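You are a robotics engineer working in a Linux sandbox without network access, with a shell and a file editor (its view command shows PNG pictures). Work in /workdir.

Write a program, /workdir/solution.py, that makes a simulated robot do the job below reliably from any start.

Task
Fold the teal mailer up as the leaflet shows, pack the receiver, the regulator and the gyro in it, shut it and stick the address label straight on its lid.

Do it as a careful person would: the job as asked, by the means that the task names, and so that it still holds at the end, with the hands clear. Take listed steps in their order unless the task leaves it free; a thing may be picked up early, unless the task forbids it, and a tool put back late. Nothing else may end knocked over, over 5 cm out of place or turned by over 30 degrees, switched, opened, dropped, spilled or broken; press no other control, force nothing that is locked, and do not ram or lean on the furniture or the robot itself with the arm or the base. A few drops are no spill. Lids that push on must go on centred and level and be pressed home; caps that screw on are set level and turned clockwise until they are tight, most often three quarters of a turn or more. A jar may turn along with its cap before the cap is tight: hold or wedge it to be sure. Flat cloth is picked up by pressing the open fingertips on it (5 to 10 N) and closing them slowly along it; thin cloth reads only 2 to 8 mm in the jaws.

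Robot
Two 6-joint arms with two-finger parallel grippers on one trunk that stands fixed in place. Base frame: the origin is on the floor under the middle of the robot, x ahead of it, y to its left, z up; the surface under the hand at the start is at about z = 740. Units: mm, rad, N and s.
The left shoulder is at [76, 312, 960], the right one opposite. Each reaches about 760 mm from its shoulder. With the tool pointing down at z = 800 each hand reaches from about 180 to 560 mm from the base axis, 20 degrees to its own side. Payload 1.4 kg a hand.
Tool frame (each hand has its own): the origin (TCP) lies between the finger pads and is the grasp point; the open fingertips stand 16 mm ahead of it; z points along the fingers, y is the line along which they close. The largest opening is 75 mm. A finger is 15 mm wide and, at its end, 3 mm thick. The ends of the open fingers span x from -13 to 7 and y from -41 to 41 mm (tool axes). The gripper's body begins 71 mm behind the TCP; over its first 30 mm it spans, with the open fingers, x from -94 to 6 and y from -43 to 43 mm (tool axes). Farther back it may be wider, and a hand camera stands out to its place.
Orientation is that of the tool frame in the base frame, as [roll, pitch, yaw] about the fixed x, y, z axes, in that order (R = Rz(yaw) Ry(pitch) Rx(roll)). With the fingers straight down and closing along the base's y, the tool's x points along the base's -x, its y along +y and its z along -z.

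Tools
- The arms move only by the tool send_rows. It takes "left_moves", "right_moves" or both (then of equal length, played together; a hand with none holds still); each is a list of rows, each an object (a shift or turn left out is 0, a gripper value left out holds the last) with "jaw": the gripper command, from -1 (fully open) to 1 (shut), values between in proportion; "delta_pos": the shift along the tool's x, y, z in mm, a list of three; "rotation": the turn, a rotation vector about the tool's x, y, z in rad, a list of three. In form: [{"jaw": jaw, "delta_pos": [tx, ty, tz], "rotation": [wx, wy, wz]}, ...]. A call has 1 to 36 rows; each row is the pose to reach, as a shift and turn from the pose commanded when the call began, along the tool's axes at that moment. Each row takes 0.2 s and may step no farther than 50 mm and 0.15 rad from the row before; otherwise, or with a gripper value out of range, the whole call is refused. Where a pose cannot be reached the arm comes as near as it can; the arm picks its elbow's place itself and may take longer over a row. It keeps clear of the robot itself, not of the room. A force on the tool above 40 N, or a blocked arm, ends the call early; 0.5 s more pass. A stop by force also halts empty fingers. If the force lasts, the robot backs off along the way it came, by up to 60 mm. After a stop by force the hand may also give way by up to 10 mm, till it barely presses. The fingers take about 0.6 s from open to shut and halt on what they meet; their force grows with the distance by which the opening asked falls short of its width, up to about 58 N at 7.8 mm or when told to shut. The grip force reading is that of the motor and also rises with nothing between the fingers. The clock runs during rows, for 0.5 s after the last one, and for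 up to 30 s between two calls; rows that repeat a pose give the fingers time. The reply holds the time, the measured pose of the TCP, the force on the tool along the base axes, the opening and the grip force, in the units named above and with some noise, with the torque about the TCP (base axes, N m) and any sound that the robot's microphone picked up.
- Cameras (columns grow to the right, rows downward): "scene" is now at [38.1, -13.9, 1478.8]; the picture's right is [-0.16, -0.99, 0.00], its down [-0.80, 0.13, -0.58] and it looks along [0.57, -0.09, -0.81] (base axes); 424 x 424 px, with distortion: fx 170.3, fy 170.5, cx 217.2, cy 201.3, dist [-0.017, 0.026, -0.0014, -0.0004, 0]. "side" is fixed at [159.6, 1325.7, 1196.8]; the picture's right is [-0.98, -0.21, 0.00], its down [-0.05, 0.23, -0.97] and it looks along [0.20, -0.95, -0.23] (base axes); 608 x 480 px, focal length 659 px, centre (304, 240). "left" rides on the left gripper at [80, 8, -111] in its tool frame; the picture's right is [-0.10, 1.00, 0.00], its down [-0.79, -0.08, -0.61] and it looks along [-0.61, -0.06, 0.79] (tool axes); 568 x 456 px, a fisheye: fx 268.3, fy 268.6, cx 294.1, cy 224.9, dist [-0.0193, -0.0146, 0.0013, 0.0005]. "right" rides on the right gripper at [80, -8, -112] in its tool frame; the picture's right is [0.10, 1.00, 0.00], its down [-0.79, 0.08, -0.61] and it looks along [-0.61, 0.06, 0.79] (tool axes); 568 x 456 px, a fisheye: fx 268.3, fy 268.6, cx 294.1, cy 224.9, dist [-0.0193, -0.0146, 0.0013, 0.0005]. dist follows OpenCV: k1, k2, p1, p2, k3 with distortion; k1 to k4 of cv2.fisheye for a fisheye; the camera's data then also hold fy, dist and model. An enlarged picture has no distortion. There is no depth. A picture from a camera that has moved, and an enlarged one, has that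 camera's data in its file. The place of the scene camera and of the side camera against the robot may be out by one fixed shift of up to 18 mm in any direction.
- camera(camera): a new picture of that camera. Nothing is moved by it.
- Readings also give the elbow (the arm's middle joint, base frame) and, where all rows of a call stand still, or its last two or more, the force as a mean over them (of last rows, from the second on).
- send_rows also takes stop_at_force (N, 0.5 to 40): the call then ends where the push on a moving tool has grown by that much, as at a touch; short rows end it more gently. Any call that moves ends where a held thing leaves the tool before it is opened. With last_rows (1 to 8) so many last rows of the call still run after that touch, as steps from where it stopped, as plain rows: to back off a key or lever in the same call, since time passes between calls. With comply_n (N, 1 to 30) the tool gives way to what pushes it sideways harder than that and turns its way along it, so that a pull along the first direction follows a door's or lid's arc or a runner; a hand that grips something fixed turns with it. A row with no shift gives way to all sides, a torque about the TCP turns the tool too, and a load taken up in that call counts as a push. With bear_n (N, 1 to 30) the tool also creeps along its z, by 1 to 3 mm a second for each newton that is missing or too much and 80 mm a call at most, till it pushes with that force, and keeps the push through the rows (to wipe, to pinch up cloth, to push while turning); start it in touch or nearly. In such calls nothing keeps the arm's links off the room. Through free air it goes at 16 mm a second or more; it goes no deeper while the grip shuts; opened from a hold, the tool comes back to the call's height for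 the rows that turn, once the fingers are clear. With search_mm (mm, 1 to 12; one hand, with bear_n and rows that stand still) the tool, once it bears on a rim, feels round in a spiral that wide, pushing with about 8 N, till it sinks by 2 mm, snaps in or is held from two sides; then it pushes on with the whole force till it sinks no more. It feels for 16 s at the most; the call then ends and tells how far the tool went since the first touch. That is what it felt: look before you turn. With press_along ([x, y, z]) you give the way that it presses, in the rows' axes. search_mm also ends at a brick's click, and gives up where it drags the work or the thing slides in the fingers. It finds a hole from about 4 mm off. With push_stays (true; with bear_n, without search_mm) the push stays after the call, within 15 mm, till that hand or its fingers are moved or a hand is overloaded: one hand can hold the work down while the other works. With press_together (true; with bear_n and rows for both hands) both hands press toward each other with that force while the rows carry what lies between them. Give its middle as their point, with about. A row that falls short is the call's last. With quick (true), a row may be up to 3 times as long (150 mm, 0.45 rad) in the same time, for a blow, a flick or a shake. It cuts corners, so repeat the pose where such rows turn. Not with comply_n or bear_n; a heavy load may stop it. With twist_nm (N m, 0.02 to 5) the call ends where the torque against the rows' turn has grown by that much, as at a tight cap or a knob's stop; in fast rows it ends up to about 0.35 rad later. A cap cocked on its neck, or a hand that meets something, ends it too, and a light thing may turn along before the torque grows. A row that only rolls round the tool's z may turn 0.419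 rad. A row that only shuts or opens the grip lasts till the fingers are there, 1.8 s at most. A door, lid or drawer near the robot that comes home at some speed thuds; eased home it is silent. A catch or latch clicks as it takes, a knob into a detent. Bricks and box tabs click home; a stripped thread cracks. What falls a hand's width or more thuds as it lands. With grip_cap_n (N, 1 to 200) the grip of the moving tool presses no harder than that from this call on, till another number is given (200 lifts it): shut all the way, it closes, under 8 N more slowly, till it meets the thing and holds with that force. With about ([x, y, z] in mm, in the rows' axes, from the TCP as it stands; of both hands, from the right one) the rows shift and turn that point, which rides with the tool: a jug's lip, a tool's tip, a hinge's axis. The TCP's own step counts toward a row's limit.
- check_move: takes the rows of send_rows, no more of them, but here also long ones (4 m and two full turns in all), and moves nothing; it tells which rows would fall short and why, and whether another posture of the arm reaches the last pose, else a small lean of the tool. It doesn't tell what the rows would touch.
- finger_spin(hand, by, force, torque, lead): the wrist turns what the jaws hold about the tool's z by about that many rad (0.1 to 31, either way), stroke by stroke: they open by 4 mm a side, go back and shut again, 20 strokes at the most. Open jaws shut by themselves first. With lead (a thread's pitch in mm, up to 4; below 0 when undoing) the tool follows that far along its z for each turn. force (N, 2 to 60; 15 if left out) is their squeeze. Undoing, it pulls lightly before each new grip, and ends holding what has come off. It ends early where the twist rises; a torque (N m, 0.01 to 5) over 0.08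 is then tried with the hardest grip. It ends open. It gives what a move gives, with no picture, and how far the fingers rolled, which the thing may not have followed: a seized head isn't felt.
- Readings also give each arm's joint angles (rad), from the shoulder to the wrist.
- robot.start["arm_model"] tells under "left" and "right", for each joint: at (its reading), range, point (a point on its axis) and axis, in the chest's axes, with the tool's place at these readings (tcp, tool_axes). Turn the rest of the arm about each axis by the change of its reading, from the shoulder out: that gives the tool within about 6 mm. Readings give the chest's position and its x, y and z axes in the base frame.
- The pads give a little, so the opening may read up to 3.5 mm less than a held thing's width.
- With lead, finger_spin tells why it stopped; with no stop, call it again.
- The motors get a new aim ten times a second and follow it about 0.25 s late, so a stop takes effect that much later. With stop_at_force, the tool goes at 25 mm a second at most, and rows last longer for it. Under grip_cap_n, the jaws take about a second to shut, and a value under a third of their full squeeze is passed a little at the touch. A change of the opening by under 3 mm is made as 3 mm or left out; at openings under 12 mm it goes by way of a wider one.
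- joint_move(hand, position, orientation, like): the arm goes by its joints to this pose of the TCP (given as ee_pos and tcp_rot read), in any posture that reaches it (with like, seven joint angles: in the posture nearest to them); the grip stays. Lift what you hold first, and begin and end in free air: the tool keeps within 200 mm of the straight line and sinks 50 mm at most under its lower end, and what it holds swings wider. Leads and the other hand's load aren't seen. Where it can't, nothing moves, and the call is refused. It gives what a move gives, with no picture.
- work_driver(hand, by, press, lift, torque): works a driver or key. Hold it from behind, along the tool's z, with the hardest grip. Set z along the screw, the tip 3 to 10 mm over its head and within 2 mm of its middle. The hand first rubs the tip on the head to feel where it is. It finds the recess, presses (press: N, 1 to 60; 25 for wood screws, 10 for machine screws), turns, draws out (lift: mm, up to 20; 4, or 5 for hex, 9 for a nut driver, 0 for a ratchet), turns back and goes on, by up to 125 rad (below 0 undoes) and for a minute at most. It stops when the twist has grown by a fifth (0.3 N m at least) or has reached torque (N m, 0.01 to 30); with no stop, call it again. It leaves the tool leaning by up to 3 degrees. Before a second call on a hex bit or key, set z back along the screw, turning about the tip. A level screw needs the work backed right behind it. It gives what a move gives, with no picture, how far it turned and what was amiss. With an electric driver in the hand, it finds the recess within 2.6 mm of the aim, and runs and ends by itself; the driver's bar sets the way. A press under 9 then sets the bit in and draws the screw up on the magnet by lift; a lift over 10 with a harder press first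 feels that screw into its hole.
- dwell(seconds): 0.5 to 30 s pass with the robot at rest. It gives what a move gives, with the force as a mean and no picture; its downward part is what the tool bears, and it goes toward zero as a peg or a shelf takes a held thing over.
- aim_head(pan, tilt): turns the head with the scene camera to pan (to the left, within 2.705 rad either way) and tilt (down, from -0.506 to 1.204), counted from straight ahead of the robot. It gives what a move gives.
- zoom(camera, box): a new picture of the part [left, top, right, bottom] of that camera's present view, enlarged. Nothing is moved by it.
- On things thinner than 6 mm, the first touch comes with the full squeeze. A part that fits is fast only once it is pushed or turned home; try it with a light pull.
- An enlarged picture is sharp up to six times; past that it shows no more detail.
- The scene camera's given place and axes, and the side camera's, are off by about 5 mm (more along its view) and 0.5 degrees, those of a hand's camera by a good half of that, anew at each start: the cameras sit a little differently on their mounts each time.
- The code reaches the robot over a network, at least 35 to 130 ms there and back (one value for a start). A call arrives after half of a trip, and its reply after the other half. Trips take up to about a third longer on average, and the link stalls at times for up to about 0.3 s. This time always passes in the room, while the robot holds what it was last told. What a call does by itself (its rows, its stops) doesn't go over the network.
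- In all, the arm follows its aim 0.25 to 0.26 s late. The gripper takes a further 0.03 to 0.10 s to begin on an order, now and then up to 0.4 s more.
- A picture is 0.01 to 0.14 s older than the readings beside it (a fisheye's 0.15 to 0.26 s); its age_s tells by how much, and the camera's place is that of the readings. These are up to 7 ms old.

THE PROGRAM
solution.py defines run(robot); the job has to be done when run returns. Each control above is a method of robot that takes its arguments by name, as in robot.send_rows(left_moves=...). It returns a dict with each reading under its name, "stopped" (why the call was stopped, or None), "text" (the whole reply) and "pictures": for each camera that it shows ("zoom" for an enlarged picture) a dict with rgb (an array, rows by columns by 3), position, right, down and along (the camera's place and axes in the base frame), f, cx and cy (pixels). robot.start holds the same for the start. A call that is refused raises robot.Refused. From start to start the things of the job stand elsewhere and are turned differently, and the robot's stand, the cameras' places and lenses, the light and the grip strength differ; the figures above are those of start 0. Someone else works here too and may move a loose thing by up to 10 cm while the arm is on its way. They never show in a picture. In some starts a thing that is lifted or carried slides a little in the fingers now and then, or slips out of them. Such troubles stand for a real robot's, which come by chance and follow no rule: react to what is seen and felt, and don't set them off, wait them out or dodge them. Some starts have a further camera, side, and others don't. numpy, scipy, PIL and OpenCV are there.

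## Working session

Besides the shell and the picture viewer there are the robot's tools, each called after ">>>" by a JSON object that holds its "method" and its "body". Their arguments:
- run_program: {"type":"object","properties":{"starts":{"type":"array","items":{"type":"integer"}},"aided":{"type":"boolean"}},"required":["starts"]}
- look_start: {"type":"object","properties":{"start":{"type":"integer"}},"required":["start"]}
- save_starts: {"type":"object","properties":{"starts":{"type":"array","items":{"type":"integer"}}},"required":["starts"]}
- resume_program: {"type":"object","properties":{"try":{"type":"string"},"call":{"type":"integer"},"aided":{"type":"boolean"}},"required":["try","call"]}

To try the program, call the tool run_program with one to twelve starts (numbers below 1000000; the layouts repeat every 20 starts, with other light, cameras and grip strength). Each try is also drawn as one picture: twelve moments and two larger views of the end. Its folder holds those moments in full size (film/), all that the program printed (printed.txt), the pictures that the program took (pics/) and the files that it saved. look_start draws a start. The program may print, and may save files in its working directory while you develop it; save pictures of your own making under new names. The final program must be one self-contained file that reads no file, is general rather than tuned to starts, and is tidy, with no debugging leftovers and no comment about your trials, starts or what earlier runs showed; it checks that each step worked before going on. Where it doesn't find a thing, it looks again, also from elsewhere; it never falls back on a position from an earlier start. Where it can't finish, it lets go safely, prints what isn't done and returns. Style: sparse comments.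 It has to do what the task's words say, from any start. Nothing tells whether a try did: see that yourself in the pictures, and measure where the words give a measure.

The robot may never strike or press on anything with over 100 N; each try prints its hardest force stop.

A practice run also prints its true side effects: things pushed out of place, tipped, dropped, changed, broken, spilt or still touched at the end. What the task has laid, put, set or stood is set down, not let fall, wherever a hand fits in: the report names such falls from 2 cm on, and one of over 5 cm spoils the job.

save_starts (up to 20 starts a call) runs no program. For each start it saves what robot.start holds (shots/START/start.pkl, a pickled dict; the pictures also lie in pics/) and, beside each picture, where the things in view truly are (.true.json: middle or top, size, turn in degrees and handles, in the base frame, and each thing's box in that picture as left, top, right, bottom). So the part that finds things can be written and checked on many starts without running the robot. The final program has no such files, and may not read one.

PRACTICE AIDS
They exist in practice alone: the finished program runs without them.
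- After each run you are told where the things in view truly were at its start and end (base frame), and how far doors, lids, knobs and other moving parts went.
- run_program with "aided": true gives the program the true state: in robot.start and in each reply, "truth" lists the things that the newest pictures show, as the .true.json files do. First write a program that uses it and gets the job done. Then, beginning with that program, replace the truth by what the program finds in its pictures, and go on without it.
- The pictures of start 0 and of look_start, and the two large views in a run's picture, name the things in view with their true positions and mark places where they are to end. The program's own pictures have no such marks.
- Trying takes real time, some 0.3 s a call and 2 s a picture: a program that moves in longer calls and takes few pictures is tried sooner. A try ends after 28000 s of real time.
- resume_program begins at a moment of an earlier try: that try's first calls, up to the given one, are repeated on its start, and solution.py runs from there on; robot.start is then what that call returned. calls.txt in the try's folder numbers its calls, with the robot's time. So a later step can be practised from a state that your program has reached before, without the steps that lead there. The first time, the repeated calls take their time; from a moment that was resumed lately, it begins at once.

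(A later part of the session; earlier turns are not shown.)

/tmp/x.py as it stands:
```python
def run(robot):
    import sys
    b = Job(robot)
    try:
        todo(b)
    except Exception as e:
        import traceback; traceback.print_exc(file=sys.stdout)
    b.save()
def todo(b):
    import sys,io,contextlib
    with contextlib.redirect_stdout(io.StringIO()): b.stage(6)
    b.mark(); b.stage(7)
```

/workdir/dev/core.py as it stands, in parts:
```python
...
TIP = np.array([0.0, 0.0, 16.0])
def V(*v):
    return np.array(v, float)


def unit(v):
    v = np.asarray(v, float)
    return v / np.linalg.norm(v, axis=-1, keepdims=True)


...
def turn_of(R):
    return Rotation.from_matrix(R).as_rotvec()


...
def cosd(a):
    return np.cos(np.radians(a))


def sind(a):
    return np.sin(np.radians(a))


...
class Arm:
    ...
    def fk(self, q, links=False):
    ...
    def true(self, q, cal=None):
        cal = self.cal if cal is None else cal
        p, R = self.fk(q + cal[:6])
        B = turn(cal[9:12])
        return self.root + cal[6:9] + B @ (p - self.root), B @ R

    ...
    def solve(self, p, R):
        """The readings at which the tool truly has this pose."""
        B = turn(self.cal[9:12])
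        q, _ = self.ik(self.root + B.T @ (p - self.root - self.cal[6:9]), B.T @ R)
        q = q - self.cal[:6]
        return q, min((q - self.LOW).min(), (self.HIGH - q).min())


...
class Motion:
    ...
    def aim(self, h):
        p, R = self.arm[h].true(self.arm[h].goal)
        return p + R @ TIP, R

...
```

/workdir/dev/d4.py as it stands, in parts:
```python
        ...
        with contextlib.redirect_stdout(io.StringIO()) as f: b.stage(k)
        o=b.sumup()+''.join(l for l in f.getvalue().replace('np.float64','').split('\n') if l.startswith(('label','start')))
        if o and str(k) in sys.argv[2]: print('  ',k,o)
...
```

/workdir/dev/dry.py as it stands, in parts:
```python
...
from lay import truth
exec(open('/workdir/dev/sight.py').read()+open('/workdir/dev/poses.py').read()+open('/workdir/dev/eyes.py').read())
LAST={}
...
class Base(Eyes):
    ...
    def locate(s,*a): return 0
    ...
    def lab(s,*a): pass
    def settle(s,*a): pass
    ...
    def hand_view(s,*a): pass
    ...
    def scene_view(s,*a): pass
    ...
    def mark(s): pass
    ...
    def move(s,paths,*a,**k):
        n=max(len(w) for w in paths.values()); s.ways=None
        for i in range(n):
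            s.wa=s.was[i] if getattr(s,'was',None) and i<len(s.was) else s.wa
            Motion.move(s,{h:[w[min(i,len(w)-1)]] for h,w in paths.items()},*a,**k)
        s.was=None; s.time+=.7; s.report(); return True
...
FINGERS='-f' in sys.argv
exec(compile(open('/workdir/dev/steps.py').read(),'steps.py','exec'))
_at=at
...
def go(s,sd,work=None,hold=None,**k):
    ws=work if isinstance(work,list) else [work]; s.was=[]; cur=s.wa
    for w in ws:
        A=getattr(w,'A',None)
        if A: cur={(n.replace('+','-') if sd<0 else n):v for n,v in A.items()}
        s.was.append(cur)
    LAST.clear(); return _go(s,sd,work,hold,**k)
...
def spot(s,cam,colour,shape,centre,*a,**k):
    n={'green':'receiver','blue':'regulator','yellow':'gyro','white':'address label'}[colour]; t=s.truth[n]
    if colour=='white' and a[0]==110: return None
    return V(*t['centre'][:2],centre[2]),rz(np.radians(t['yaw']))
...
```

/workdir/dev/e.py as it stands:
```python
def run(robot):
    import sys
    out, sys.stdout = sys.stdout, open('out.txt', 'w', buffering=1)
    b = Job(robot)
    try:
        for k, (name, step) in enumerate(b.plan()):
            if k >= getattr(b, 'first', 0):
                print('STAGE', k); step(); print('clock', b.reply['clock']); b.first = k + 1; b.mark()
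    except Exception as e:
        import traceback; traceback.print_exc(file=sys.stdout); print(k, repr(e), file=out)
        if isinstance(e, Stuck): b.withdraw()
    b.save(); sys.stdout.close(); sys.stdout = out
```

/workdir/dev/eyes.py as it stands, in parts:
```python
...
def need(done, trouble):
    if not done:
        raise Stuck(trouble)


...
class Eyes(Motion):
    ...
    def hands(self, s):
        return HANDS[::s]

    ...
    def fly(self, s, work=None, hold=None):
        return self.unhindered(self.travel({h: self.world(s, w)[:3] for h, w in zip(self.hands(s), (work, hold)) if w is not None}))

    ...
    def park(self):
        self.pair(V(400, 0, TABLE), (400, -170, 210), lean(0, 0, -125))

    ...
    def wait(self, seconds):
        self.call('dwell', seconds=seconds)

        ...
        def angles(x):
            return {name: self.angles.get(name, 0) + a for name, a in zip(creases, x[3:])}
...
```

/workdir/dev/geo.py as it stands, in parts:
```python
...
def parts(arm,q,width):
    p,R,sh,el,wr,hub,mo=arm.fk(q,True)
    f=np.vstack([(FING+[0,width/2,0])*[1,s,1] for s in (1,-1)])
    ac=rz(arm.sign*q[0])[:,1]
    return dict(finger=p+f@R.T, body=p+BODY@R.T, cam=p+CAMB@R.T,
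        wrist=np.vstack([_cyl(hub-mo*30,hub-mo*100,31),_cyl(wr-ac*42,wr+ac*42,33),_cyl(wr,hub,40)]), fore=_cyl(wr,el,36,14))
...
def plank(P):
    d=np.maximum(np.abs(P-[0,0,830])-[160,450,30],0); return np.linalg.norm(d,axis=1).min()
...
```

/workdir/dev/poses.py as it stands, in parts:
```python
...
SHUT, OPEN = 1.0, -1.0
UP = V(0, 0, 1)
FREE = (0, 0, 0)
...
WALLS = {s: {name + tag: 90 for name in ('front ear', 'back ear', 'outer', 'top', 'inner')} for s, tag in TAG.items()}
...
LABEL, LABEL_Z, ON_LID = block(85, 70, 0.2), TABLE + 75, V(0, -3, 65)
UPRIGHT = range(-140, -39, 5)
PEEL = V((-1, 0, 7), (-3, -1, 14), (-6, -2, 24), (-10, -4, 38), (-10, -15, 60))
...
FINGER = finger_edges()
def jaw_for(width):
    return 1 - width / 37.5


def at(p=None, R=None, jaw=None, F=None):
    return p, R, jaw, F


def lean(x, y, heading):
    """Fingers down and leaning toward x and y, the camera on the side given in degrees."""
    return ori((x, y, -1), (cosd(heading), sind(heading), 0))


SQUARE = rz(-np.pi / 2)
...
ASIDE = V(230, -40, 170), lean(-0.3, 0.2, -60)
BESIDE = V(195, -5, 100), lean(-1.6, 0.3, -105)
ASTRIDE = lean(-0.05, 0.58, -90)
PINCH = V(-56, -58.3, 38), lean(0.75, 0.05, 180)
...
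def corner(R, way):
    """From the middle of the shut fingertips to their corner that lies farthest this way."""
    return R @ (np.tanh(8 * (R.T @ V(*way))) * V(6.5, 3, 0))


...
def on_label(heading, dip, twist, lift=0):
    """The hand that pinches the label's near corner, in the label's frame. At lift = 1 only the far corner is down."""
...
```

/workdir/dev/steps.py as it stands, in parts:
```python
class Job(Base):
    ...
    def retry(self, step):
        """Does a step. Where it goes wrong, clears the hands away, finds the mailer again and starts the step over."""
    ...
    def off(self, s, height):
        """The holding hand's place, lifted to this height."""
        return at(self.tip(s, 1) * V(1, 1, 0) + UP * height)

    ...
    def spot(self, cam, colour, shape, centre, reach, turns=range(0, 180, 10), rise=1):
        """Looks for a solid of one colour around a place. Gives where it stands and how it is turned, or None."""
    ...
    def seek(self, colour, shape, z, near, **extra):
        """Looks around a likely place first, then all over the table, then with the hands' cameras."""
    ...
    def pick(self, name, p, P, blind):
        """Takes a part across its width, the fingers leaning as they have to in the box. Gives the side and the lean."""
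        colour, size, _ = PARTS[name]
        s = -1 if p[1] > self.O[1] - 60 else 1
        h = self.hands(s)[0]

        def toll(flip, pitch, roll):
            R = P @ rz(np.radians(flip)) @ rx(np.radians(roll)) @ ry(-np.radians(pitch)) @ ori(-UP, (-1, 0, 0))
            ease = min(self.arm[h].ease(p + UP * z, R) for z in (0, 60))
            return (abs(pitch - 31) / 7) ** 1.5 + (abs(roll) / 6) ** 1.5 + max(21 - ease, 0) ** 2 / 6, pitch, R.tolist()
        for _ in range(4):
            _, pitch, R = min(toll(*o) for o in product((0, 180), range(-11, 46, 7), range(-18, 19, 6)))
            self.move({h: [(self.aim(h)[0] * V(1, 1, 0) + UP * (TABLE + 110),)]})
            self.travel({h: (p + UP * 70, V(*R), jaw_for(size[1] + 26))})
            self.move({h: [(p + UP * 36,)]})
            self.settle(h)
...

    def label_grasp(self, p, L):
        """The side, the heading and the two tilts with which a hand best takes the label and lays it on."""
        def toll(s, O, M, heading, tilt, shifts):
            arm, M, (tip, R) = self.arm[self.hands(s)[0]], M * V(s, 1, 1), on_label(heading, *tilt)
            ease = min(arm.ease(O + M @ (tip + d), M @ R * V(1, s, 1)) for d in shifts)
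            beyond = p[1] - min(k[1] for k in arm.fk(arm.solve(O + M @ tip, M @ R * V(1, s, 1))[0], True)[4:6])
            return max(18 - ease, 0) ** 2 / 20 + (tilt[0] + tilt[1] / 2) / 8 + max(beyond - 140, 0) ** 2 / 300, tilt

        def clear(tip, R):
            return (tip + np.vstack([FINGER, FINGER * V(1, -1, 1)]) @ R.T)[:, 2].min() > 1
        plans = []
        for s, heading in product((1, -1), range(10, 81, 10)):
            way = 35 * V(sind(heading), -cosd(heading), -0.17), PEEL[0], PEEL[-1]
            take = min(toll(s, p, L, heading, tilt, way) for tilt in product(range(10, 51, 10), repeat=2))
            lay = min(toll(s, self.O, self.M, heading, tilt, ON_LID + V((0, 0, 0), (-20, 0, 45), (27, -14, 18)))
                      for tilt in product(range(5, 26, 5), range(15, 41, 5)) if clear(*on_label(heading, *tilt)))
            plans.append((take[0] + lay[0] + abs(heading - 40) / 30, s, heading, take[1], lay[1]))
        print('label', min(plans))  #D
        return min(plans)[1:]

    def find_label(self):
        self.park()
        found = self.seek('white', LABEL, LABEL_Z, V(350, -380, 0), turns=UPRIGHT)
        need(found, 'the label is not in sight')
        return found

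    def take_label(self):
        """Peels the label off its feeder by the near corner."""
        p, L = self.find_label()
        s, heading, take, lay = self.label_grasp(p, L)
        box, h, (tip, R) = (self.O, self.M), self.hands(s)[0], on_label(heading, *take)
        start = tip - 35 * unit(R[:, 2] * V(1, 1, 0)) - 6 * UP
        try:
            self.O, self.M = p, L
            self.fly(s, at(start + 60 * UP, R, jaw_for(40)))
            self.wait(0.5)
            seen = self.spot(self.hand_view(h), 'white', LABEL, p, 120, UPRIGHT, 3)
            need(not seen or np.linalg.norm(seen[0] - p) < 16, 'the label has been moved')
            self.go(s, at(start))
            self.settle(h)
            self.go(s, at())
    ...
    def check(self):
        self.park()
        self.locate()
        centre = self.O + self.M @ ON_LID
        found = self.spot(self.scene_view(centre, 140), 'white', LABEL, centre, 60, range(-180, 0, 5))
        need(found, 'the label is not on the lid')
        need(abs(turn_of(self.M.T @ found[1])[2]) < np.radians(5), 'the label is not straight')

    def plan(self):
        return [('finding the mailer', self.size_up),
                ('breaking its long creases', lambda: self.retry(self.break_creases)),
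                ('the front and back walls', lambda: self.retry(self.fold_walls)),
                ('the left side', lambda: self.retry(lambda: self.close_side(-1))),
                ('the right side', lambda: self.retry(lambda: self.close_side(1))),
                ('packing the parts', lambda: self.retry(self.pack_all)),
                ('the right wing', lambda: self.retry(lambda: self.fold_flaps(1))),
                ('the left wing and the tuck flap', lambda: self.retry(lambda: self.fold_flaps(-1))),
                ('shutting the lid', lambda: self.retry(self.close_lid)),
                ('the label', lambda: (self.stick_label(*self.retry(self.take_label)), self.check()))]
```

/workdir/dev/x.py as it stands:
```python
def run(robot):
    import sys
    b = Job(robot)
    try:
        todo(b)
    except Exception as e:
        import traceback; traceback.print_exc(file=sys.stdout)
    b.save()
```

```bash
cd /workdir && python3 - <<'E'
s=open('dev/steps.py').read()
a=s.index("    def label_grasp(self, p, L):"); b=s.index("    def plan(self):")
new='''    def label_grasp(self, p, L):
        """The side, the heading and the two tilts with which a hand best takes the label and lays it on."""
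        def toll(s, O, M, heading, tilt, shifts):
            arm, M, (tip, R) = self.arm[self.hands(s)[0]], M * V(s, 1, 1), on_label(heading, *tilt)
            ease = min(arm.ease(O + M @ (tip + d), M @ R * V(1, s, 1)) for d in shifts)
            beyond = p[1] - min(k[1] for k in arm.fk(arm.solve(O + M @ tip, M @ R * V(1, s, 1))[0], True)[4:6])
            return max(19 - ease, 0) ** 2 / 20 + np.hypot(tilt[0] - 10, tilt[1] - 10) / 9 + max(beyond - 130, 0) ** 2 / 300, tilt

        def clear(tip, R):
            return (tip + np.vstack([FINGER, FINGER * V(1, -1, 1)]) @ R.T)[:, 2].min() > 1
        plans = []
        for s, heading in product((1, -1), range(10, 81, 10)):
            way = 32 * V(sind(heading), -cosd(heading), -0.2), -6 * UP, PEEL[-1]
            take = min(toll(s, p, L, heading, tilt, way) for tilt in product(range(10, 51, 8), range(0, 31, 10)))
            lay = min(toll(s, self.O, self.M, heading, tilt, ON_LID + V((0, 0, 0), (-20, 0, 45), (27, -14, 18)))
                      for tilt in product(range(5, 26, 5), range(15, 41, 5)) if clear(*on_label(heading, *tilt)))
            plans.append((take[0] + lay[0] + abs(heading - 35) / 30, s, heading, take[1], lay[1]))
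        print('label', min(plans))  #D
        return min(plans)[1:]

    def take_label(self):
        """Peels the label off its feeder by the near corner."""
        found = self.seek('white', LABEL, LABEL_Z, V(350, -380, 0), turns=UPRIGHT)
        need(found, 'the label is not in sight')
        s, heading, take, lay = self.label_grasp(*found)
        box, h, (tip, R) = (self.O, self.M), self.hands(s)[0], on_label(heading, *take)
        low = V(*tip[:2], 1.5)
        start = low - 32 * unit(R[:, 2] * V(1, 1, 0))
        try:
            self.O, self.M = found
            self.fly(s, at(start + 60 * UP, R, jaw_for(40)))
            self.wait(0.5)
            self.O, self.M = self.spot(self.hand_view(h), 'white', LABEL, found[0], 120, UPRIGHT, 2) or found
            print('truth', self.T['address label']['centre'], self.T['address label']['yaw']) if self.T else 0  #D
            need(np.linalg.norm(self.O - found[0]) < 16, 'the label has been moved')
            self.go(s, at(start, R))
            self.settle(h)
            self.go(s, at(low), speed=40)
            self.go(s, [at(jaw=jaw_for(14)), at(), at(), at(tip - 2 * UP), at(), at(jaw=SHUT), at(), at()], grip_cap_n=20)
            self.lab(s, 'label')  #D
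            self.go(s, [at(tip + d) for d in PEEL], speed=25)
            self.lab(s, 'peeled')  #D
        finally:
            self.O, self.M = box
        left = self.spot(self.scene_view(found[0], 130), 'white', LABEL, found[0], 8, UPRIGHT)
        need(not left or np.linalg.norm(left[0] - found[0]) > 12, 'the label was missed')
        return s, heading, lay

    def lay_label(self, s, heading, tilt):
        """Lays the label down from its far corner, and pins it while the jaws let go."""
        def hold(lift, up=0):
            tip, R = on_label(heading, *tilt, lift)
            return at(tip + ON_LID + up * UP, R)
        self.fly(s, hold(1, 40))
        self.fly(s, hold=at((-150, 30, 150), DAB, SHUT))
        self.locate()
        self.go(s, hold(1, 30))
        self.settle(self.hands(s)[0])
        self.go(s, hold(1, 12), speed=60)
        self.lab(s, 'over'); self.mark()  #D
        self.go(s, [hold(lift) for lift in np.linspace(1, 0, 5)], speed=15)
        self.lab(s, 'laid')  #D
        self.go(s, hold=[at((-5, 10, 100)), at((-5, 10, 76))])
        self.go(s, hold=[at((-5, 10, 65)), at(F=-8 * UP)], speed=15)
        out = self.tip(s) + on_label(0, *tilt)[1] @ V(-32, 0, -15)
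        self.go(s, [at(jaw=jaw_for(12)), at(), at(), at(out)], speed=20, grip_cap_n=200)
        self.lab(s, 'out')  #D
        self.go(s, at(out + V(50, 20, 35)), [at(F=FREE), self.off(s, 90)])
        self.fly(s, at(*ASIDE, SHUT))
        return s

    def label_on_lid(self):
        self.park()
        self.locate()
        centre = self.O + self.M @ ON_LID
        return self.spot(self.scene_view(centre, 140), 'white', LABEL, centre, 60, UPRIGHT)

    def stick_label(self):
        s = 1 if self.label_on_lid() else self.lay_label(*self.take_label())
        self.fly(s, hold=at((0, 0, 100), DAB, SHUT))
        dabs = []
        for x, y in ((28, -22), (28, 22), (-28, 22), (-28, -22), (0, -22), (0, 22)):
            dabs += [at((x, y, 80)), at((x, y, 65)), at(F=-7 * UP), at(F=FREE), at((x, y, 80))]
        self.go(s, hold=dabs + [at((-150, 0, 150))], speed=40)
        self.lab(s, 'dabbed')  #D
        found = self.label_on_lid()
        need(found, 'the label is not on the lid')
        need(abs(turn_of(self.M.T @ found[1])[2]) < np.radians(5), 'the label is not straight')

'''
s=s[:a]+new+s[b:]
s=s.replace("('the label', lambda: (self.stick_label(*self.retry(self.take_label)), self.check()))]","('the label', lambda: self.retry(self.stick_label))]")
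open('dev/steps.py','w').write(s)
s=open('dev/poses.py').read()
s=s.replace("ASTRIDE = lean(-0.05, 0.58, -90)","ASTRIDE, DAB = lean(-0.05, 0.58, -90), lean(0.6, -0.1, 180)")
open('dev/poses.py','w').write(s)
s=open('dev/dry.py').read()
s=s.replace("if colour=='white' and a[0]==110: return None","if colour=='white' and a[0]==8: return None\n    if colour=='white' and a[0]==60: s.nl=getattr(s,'nl',0)+1; return (centre,s.M) if s.nl>1 else None")
open('dev/dry.py','w').write(s)
E
./d4 9 2>&1 | sed 's/np.float64//' | cut -c1-200
cat > dev/x1.py <<'E'
def todo(b):
    import sys
    sys.stdout=open('out.txt','w',buffering=1)
    b.angles.update(lid=91)
    b.stick_label()
E
./mk "dev/x.py dev/x1.py" 94 293 4
```

```text
== 0 (334, -87, -80)    9 l obst feeder=7finger@take_label:675label ((2.5637442503354295), -1, 50, (10, 10), (15, 20))
== 1 (237, 4, -77)    9 l plank=16@take_label:674 l obst feeder=0finger@take_label:675label ((4.671184358726446), -1, 70, (18, 30), (10, 20))
== 2 (294, -36, -70)    9 l plank=11@take_label:672 l obst feeder=0finger@take_label:675label ((4.671184358726446), -1, 70, (18, 30), (10, 20))
== 3 (259, 39, -109)    9 l obst feeder=0finger@take_label:674label ((2.611111111111111), -1, 80, (10, 10), (10, 20))
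== 4 (258, -112, -104)    9 r obst feeder=7finger@take_label:675label ((6.147035916196065), 1, 30, (34, 10), (25, 35))
== 5 (399, -82, -75)    9 r obst feeder=11finger@take_label:675label ((4.461275280429598), 1, 10, (18, 20), (20, 25))
== 6 (279, -43, -100)    9 r obst feeder=0finger@lay_label:690label ((6.955401448876352), 1, 10, (42, 10), (20, 25))
== 7 (263, -44, -102)    9 l plank=8@take_label:672 l obst feeder=0finger@take_label:675label ((4.970989033997946), -1, 70, (18, 30), (10, 20))
== 8 (263, 9, -109)    9 l obst feeder=0finger@take_label:675label ((2.2777777777777777), -1, 70, (10, 10), (10, 20))
== 9 (394, 142, -101)    9 l obst feeder=2finger@take_label:675label ((1.840542713032551), -1, 60, (10, 10), (15, 15))
== 10 (356, -23, -76)    9 r obst feeder=4finger@take_label:675label ((4.042293910042036), 1, 60, (26, 20), (10, 20))
== 11 (333, 47, -114)    9 l plank=14@take_label:672 l obst feeder=0finger@take_label:674label ((4.833333333333334), -1, 80, (10, 30), (10, 20))
== 12 (411, -11, -71)    9 l obst feeder=0finger@take_label:674label ((2.835533869297054), -1, 80, (10, 10), (10, 20))
== 13 (349, -32, -84)    9 l obst feeder=2finger@take_label:675label ((1.9470371348216706), -1, 60, (10, 10), (10, 20))
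== 14 (374, -110, -62)    9 r obst feeder=11finger@take_label:675label ((3.865417971258861), 1, 10, (18, 10), (20, 25))
== 15 (257, -3, -98)    9 l plank=16@take_label:674 l obst feeder=0finger@take_label:675label ((4.671184358726446), -1, 70, (18, 30), (10, 20))
== 16 (277, -100, -113)    9 r plank=13@take_label:674 r obst feeder=7finger@take_label:675label ((4.469049581033437), 1, 50, (26, 20), (15, 20))
== 17 (348, -40, -73)    9 r plank=10@take_label:674 r obst feeder=9finger@take_label:675label ((5.529679233326989), 1, 30, (26, 20), (25, 30))
== 18 (311, -14, -72)    9 l plank=13@take_label:672 l obst feeder=0finger@take_label:674label ((4.833333333333334), -1, 80, (10, 30), (10, 20))
== 19 (281, 49, -76)    9 l plank=9@take_label:672 l obst feeder=0finger@take_label:674label ((5.360178553145431), -1, 80, (10, 30), (10, 20))
```

>>> {"method": "resume_program", "body": {"try": "094_start4", "call": 293, "aided": true}}

```text
start 4: the program ran to its end; ended at 764 s after 37 calls; force stops 0; side effects: none; picture: runs/103_start4/film.png
truly, at the start (base frame, mm): teal mailer middle [258.0, -112.0, 741.0], turned -104.0 degrees; receiver middle [343.0, 270.0, 752.0], turned -10.0 degrees; teal mailer inside top [262.0, -113.0, 743.0], turned -104.0 degrees; regulator middle [335.0, 195.0, 753.0], turned -3.0 degrees; gyro middle [351.0, 345.0, 752.0], turned -1.0 degrees; address label middle [328.0, -466.0, 815.0], turned -94.0 degrees; teal mailer back wall middle [343.0, -134.0, 741.0], turned to -0.0 degrees (shut 90.0, open 0.0); teal mailer left inner wall middle [306.0, 76.0, 741.0], turned to 0.0 degrees (shut 90.0, open 0.0); teal mailer left wall top middle [297.0, 43.0, 741.0], turned to 0.0 degrees (shut 90.0, open 0.0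); teal mailer left back ear middle [370.0, -22.0, 741.0], turned to 0.0 degrees (shut 90.0, open 0.0); teal mailer left outer wall middle [289.0, 9.0, 741.0], turned to -0.0 degrees (shut 90.0, open 0.0); teal mailer lid middle [427.0, -155.0, 741.0], turned to -0.0 degrees (shut 90.0, open 0.0); teal mailer right back ear middle [314.0, -245.0, 741.0], turned to 0.0 degrees (shut 90.0, open 0.0); spares tray middle [343.0, 270.0, 746.0], turned -7.0 degrees; teal mailer front wall middle [173.0, -91.0, 741.0], turned to 0.0 degrees (shut 90.0, open 0.0); teal mailer right outer wall middle [227.0, -234.0, 741.0], turned to -0.0 degrees (shut 90.0, open 0.0)
truly, at the end (base frame, mm): teal mailer middle [383.0, -8.0, 741.0], turned -91.0 degrees; teal mailer inside top [387.0, -8.0, 743.0], turned -91.0 degrees; address label middle [383.0, -9.0, 804.0], turned -89.0 degrees; sunscreen middle [215.0, 485.0, 781.0], turned -100.0 degrees; label feeder middle [375.0, -470.0, 777.0], turned -94.0 degrees; stopwatch middle [214.0, 566.0, 748.0], turned -75.0 degrees; field tray middle [345.0, 530.0, 755.0], turned 0.0 degrees; spares tray middle [346.0, 267.0, 746.0], turned -7.0 degrees; teal mailer right wall top middle [382.0, -98.0, 804.0], turned to 91.8 degrees (shut 90.0, open 0.0); teal mailer right outer wall middle [381.0, -102.0, 773.0], turned to 89.6 degrees (shut 90.0, open 0.0); teal mailer left wall top middle [385.0, 82.0, 804.0], turned to 92.7 degrees (shut 90.0, open 0.0); teal mailer right inner wall middle [382.0, -94.0, 773.0], turned to 87.6 degrees (shut 90.0, open 0.0); teal mailer right lid wing middle [383.0, -87.0, 779.0], turned to 98.0 degrees (shut 90.0, open 0.0); teal mailer left outer wall middle [386.0, 85.0, 773.0], turned to 89.6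 degrees (shut 90.0, open 0.0); teal mailer left inner wall middle [385.0, 78.0, 773.0], turned to 86.6 degrees (shut 90.0, open 0.0); teal mailer left lid wing middle [386.0, 71.0, 779.0], turned to 97.6 degrees (shut 90.0, open 0.0)
truly, parts that move: teal mailer back wall turns from 90 (shut) to 0 (open) degrees: -0 at the start, -0 to 91.2 on the way, 90.9 at the end; teal mailer left inner wall turns from 90 (shut) to 0 (open) degrees: 0 at the start, 0 to 86.6 on the way, 86.6 at the end; teal mailer left wall top turns from 90 (shut) to 0 (open) degrees: 0 at the start, 0 to 92.8 on the way, 92.7 at the end; teal mailer left back ear turns from 90 (shut) to 0 (open) degrees: 0 at the start, 0 to 0 on the way, 0 at the end; teal mailer left outer wall turns from 90 (shut) to 0 (open) degrees: -0 at the start, -0 to 89.6 on the way, 89.6 at the end; teal mailer lid turns from 90 (shut) to 0 (open) degrees: -0 at the start, -0 to 91.5 on the way, 91.5 at the end; teal mailer right back ear turns from 90 (shut) to 0 (open) degrees: 0 at the start, 0 to 0 on the way, 0 at the end; teal mailer front wall turns from 90 (shut) to 0 (open) degrees: 0 at the start, 0 to 89.4 on the way, 89.4 at the end
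```

```bash
cd /workdir && ./o 103; ./mont 103 5 330 | tail -1
```

```text
  locate near [-0.3  0.3] 0.0 {} 220 0.97
  spot white [319.8  42.6 805. ] -135.0 -0.19 0 0.0
  spot white [319.8  42.6 805. ] -135.0 -0.19 0 0.0
  spot white [ 327.2 -465.6  816.5] -94.1 0.92 104 0.93
label ((5.838623099987976), 1, 30, (34, 10), (25, 30))
  spot white [ 325.1 -468.3  817.8] -94.0 0.92 106 0.95
truth [328.0, -466.0, 815.0] -94.0
[304] label  r 29,-23,12 d 1,3,-3 F 0,-2,0 l -857,-156,137 d -3,1,-4 F 1,0,-1 
   label [459.7 -40.   83. ] -2.0 0 [815.0, 833.0]
[306] peeled  r 21,-35,72 d -2,0,-1 F 0,0,0 l -857,-156,137 d -3,1,-5 F 0,0,0 
   label [454.3 -57.2 121. ] 2.0 43 [832.0, 893.0]
  spot white [ 330.4 -473.8  816.4] -55.7 0.27 6 0.12
  spot white [ 330.4 -473.8  816.4] -55.7 0.27 6 0.12
  locate near [0.1 0.9] 0.1 {} 122 0.88
[313] over  r 4,-19,138 d -2,0,2 F 0,1,1 l -146,30,144 d -3,0,6 F 0,-2,-2  L=91 T=88
   label [-12.2   4.4 107. ] 6.0 48 [809.0, 887.0]
MARK 313
[315] laid  r 26,-27,79 d 0,3,1 F 0,-1,1 l -146,30,144 d -3,0,6 F 0,-2,0 box 0,1,1 0 L=91 T=88
   label [-1. -0. 75.] 1.0 0 [804.0, 828.0]
[319] out  r 49,-39,104 d 1,2,-2 F 0,0,0 w12 l -5,6,64 d 0,4,1 F -1,1,14  L=91 T=88
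   label [ 1.  0. 65.] 1.0 3 [802.0, 809.0]
[327] dabbed  r 230,-41,171 d 0,1,-1 F -1,-1,-1 l -149,-3,144 d -1,3,6 F 0,1,0 box 1,0,1 1 L=92 T=88
   label [ 1.  0. 63.] 2.0 2 [802.0, 806.0]
  locate near [-0.9 -0.9] 1.0 {} 228 0.96
  spot white [380.6  -8.3 807. ] -89.4 0.92 110 1.0
MARK 330
(1650, 990) 15
```

View /workdir/pics/a.png

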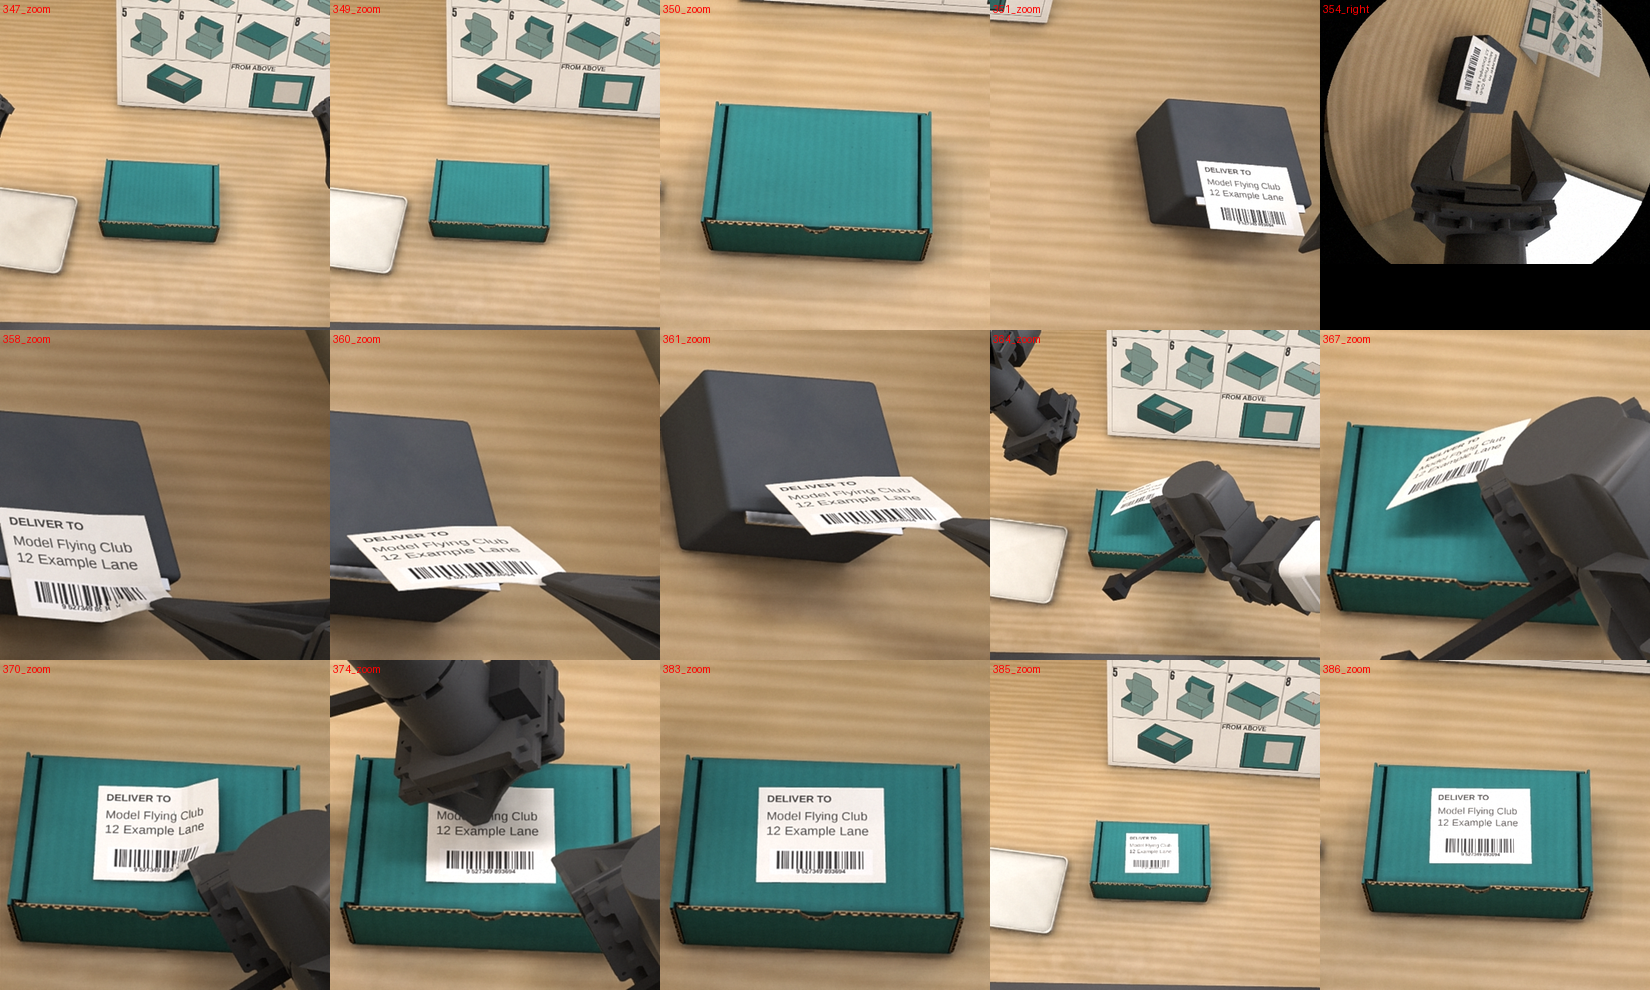

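```bash
cd /workdir && python3 - <<'E'
s=open('dev/steps.py').read()
s=s.replace("        self.fly(s, hold(1, 40))\n","        h = self.hands(s)[0]\n        self.move({h: [at(self.aim(h)[0] + 45 * UP)]})\n        self.fly(s, hold(1, 65))\n").replace("""        self.go(s, hold(1, 30))
        self.settle(self.hands(s)[0])""","""        self.go(s, hold(1, 30))
        self.settle(h)""")
open('dev/steps.py','w').write(s)
E
cat > /tmp/t.py <<'E'
import sys; sys.path.insert(0,'/workdir/dev')
from dry import *
import io,contextlib
for n in range(20):
    b=Job(n); b.verbose=False; b.O,b.M=V(385,0,740),SQUARE; b.A={**WALLS[1],**WALLS[-1],'front':90,'back':90,'lid':90,'tuck':90,'wing+':98,'wing-':98}
    with contextlib.redirect_stdout(io.StringIO()): b.park(); s,hd,lay=b.take_label()
    h=b.hands(s)[0]; A=b.arm[h]; b.move({h:[at(b.aim(h)[0]+45*UP)]}); q0=A.goal
    tip,R=on_label(hd,*lay,1); b.fly(s,at(tip+ON_LID+65*UP,R)); q1=A.goal
    t0,R0=on_label(hd,0,0); o=[]
    for q in np.linspace(q0,q1,11):
        p,R=A.true(q); p=p+R@TIP; C=(V((-42,35,-14),(42,35,-3),(-42,-35,-10))-t0)@R0*V(1,s,1)@R.T+p; o.append(round(C[:,2].min()-815))
    print(n,s,hd,o,round(min(plank(np.vstack(list(parts(A,q,0).values()))) for q in np.linspace(q0,q1,11))))
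E
python3 /tmp/t.py; ./mk dev/e.py
```

```text
0 -1 50 [75, 83, 89, 93, 96, 95, 92, 87, 78, 65, 50] 84
1 -1 70 [55, 53, 51, 50, 49, 48, 47, 48, 48, 49, 50] 97
2 -1 70 [55, 52, 49, 47, 45, 44, 44, 45, 46, 48, 50] 83
3 -1 80 [75, 73, 72, 70, 68, 66, 63, 60, 57, 54, 50] 90
4 1 30 [60, 32, 7, -13, -28, -36, -36, -28, -10, 16, 50] 110
5 1 10 [62, 28, -2, -26, -44, -55, -56, -47, -26, 7, 50] 82
6 1 10 [56, 24, -4, -28, -47, -57, -59, -49, -28, 6, 50] 82
7 -1 70 [55, 52, 48, 46, 45, 44, 44, 44, 45, 47, 50] 82
8 -1 70 [75, 75, 75, 74, 73, 71, 68, 65, 61, 56, 50] 90
9 -1 60 [75, 75, 74, 73, 72, 70, 67, 63, 60, 55, 50] 110
10 1 60 [57, 40, 26, 15, 8, 5, 6, 11, 20, 33, 50] 110
11 -1 80 [60, 53, 46, 42, 38, 36, 36, 37, 40, 44, 50] 121
12 -1 80 [75, 67, 60, 53, 47, 43, 40, 39, 41, 44, 50] 113
13 -1 60 [75, 77, 79, 79, 79, 77, 74, 70, 65, 58, 50] 94
14 1 10 [69, 44, 22, 3, -10, -18, -19, -13, 0, 22, 50] 82
15 -1 70 [55, 53, 50, 48, 47, 46, 46, 46, 47, 48, 50] 85
16 1 60 [55, 32, 13, -2, -12, -16, -15, -7, 6, 25, 50] 92
17 1 30 [57, 31, 9, -9, -22, -29, -29, -21, -5, 18, 50] 112
18 -1 80 [60, 53, 47, 42, 39, 37, 36, 37, 40, 44, 50] 121
19 -1 80 [60, 54, 48, 43, 40, 39, 38, 39, 41, 45, 50] 100
```

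```bash
cd /workdir && wc -l dev/*.py && cat /tmp/t.py && grep -n "def " dev/steps.py
```

```text
    14 dev/a1.py
     9 dev/a10.py
    23 dev/a2.py
    11 dev/a3.py
    17 dev/a4.py
    10 dev/a5.py
    12 dev/a6.py
    16 dev/a7.py
     4 dev/a8.py
     6 dev/a9.py
    51 dev/box.py
    35 dev/c1.py
     1 dev/cal.py
   304 dev/core.py
     8 dev/d1.py
     8 dev/d2.py
     7 dev/d3.py
     9 dev/d4.py
     8 dev/d5.py
    38 dev/devlib.py
   171 dev/dry.py
    12 dev/e.py
    22 dev/e1.py
    17 dev/e2.py
    39 dev/e3.py
    14 dev/e4.py
    37 dev/e5.py
    26 dev/e6.py
   192 dev/eyes.py
   183 dev/eyes_099.py
    62 dev/geo.py
    17 dev/lag.py
    23 dev/lay.py
    10 dev/lg.py
    98 dev/lib0.py
    18 dev/mkcal.py
    15 dev/o1.py
     6 dev/o2.py
    18 dev/o3.py
    45 dev/o4.py
    25 dev/o5.py
     9 dev/o6.py
     3 dev/o7.py
    42 dev/o8.py
    61 dev/opt.py
    15 dev/ortho.py
    77 dev/pl.py
    15 dev/pl1.py
    25 dev/pl2.py
     4 dev/pl3.py
    21 dev/pl4.py
    12 dev/pl5.py
    84 dev/pnp.py
    78 dev/poses.py
    34 dev/rec.py
   121 dev/sight.py
   738 dev/steps.py
   643 dev/steps_082.py
   636 dev/steps_084.py
   661 dev/steps_087.py
   670 dev/steps_090.py
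   663 dev/steps_094.py
   651 dev/steps_099.py
   413 dev/steps_old.py
    13 dev/t1.py
    13 dev/t10.py
    17 dev/t11.py
    12 dev/t12.py
    15 dev/t13.py
     8 dev/t14.py
    14 dev/t15.py
    19 dev/t16.py
    15 dev/t17.py
    12 dev/t18.py
    22 dev/t19.py
    43 dev/t2.py
    28 dev/t20.py
    12 dev/t21.py
    13 dev/t22.py
    14 dev/t23.py
    31 dev/t3.py
    48 dev/t4.py
    25 dev/t5.py
    17 dev/t6.py
    11 dev/t7.py
    17 dev/t8.py
    15 dev/t9.py
    16 dev/v1.py
    42 dev/v2.py
    13 dev/v3.py
     8 dev/x.py
     5 dev/x1.py
  7835 total
import sys; sys.path.insert(0,'/workdir/dev')
from dry import *
import io,contextlib
for n in range(20):
    b=Job(n); b.verbose=False; b.O,b.M=V(385,0,740),SQUARE; b.A={**WALLS[1],**WALLS[-1],'front':90,'back':90,'lid':90,'tuck':90,'wing+':98,'wing-':98}
    with contextlib.redirect_stdout(io.StringIO()): b.park(); s,hd,lay=b.take_label()
    h=b.hands(s)[0]; A=b.arm[h]; b.move({h:[at(b.aim(h)[0]+45*UP)]}); q0=A.goal
    tip,R=on_label(hd,*lay,1); b.fly(s,at(tip+ON_LID+65*UP,R)); q1=A.goal
    t0,R0=on_label(hd,0,0); o=[]
    for q in np.linspace(q0,q1,11):
        p,R=A.true(q); p=p+R@TIP; C=(V((-42,35,-14),(42,35,-3),(-42,-35,-10))-t0)@R0*V(1,s,1)@R.T+p; o.append(round(C[:,2].min()-815))
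    print(n,s,hd,o,round(min(plank(np.vstack(list(parts(A,q,0).values()))) for q in np.linspace(q0,q1,11))))
4:    def retry(self, step):
15:    def withdraw(self):
31:    def unmoved(self):
34:    def press(self, s, p, R, jaw, force, via=(), work=None):
40:    def off(self, s, height):
44:    def pry(self, s, panel, edge, R, width, push, lift, top):
64:    def size_up(self):
73:    def choose_start(self):
91:    def glide(self, s, O, M, work, hold, **extra):
100:    def drag(self, O, M):
102:        def both(*way, **extra):
115:    def pinch_wing(self, s):
126:    def grip(self, back, front=0, across=0, along=0, wing=None):
133:    def lift_lid(self, s):
142:    def break_front(self, s):
159:    def break_creases(self):
190:    def crease_front(self, rest):
193:        def push(a, force=0, gap=0):
210:    def on_lid(self, a, force=0, y=238, clear=0, drag=0):
217:    def crease_back(self, rest):
236:    def fold_walls(self):
250:    def hold_front(self, s):
260:    def shift(self, s, y):
267:    def let_go(self, s):
271:    def stand_back(self, s):
279:    def fold_ear(self, s, wall):
283:        def push(e, force=0):
294:    def raise_side(self, s):
305:    def roll_side(self, s):
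306:        def bend(a, r, force, width=66):
321:    def seat(self, s):
342:    def close_side(self, s):
376:    def spot(self, cam, colour, shape, centre, reach, turns=range(0, 180, 10), rise=1):
386:    def seek(self, colour, shape, z, near, **extra):
401:    def pick(self, name, p, P, blind):
407:        def toll(flip, pitch, roll):
433:    def put(self, name, s, pitch):
450:    def packed(self, p):
453:    def pack(self, name, near):
471:    def pack_all(self):
479:    def twist_wing(self, s):
481:        def grip(w, out=0, jaw=None):
495:    def squeeze_wing(self, s):
510:    def fold_tuck(self, s):
512:        def grip(t, lid=-3, F=FREE, out=0):
526:    def flatten_tuck(self, s):
528:        def bear(t, load=1, lift=0):
542:    def hold_side(self, s):
557:    def straddle(self, lid, tuck, width=42, tilt=None):
566:    def shut_lid(self, s):
588:    def fold_flaps(self, s):
612:    def lid_angle(self):
624:    def close_lid(self):
637:    def label_grasp(self, p, L):
639:        def toll(s, O, M, heading, tilt, shifts):
645:        def clear(tip, R):
657:    def take_label(self):
685:    def lay_label(self, s, heading, tilt):
687:        def hold(lift, up=0):
710:    def label_on_lid(self):
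716:    def stick_label(self):
728:    def plan(self):
```

```bash
cd /workdir && sed -n '/def stick_label/,$p' dev/steps.py | head -250
```

```text
    def stick_label(self):
        s = 1 if self.label_on_lid() else self.lay_label(*self.take_label())
        self.fly(s, hold=at((0, 0, 100), DAB, SHUT))
        dabs = []
        for x, y in ((28, -22), (28, 22), (-28, 22), (-28, -22), (0, -22), (0, 22)):
            dabs += [at((x, y, 80)), at((x, y, 65)), at(F=-7 * UP), at(F=FREE), at((x, y, 80))]
        self.go(s, hold=dabs + [at((-150, 0, 150))], speed=40)
        self.lab(s, 'dabbed')  #D
        found = self.label_on_lid()
        need(found, 'the label is not on the lid')
        need(abs(turn_of(self.M.T @ found[1])[2]) < np.radians(5), 'the label is not straight')

    def plan(self):
        return [('finding the mailer', self.size_up),
                ('breaking its long creases', lambda: self.retry(self.break_creases)),
                ('the front and back walls', lambda: self.retry(self.fold_walls)),
                ('the left side', lambda: self.retry(lambda: self.close_side(-1))),
                ('the right side', lambda: self.retry(lambda: self.close_side(1))),
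                ('packing the parts', lambda: self.retry(self.pack_all)),
                ('the right wing', lambda: self.retry(lambda: self.fold_flaps(1))),
                ('the left wing and the tuck flap', lambda: self.retry(lambda: self.fold_flaps(-1))),
                ('shutting the lid', lambda: self.retry(self.close_lid)),
                ('the label', lambda: self.retry(self.stick_label))]
```

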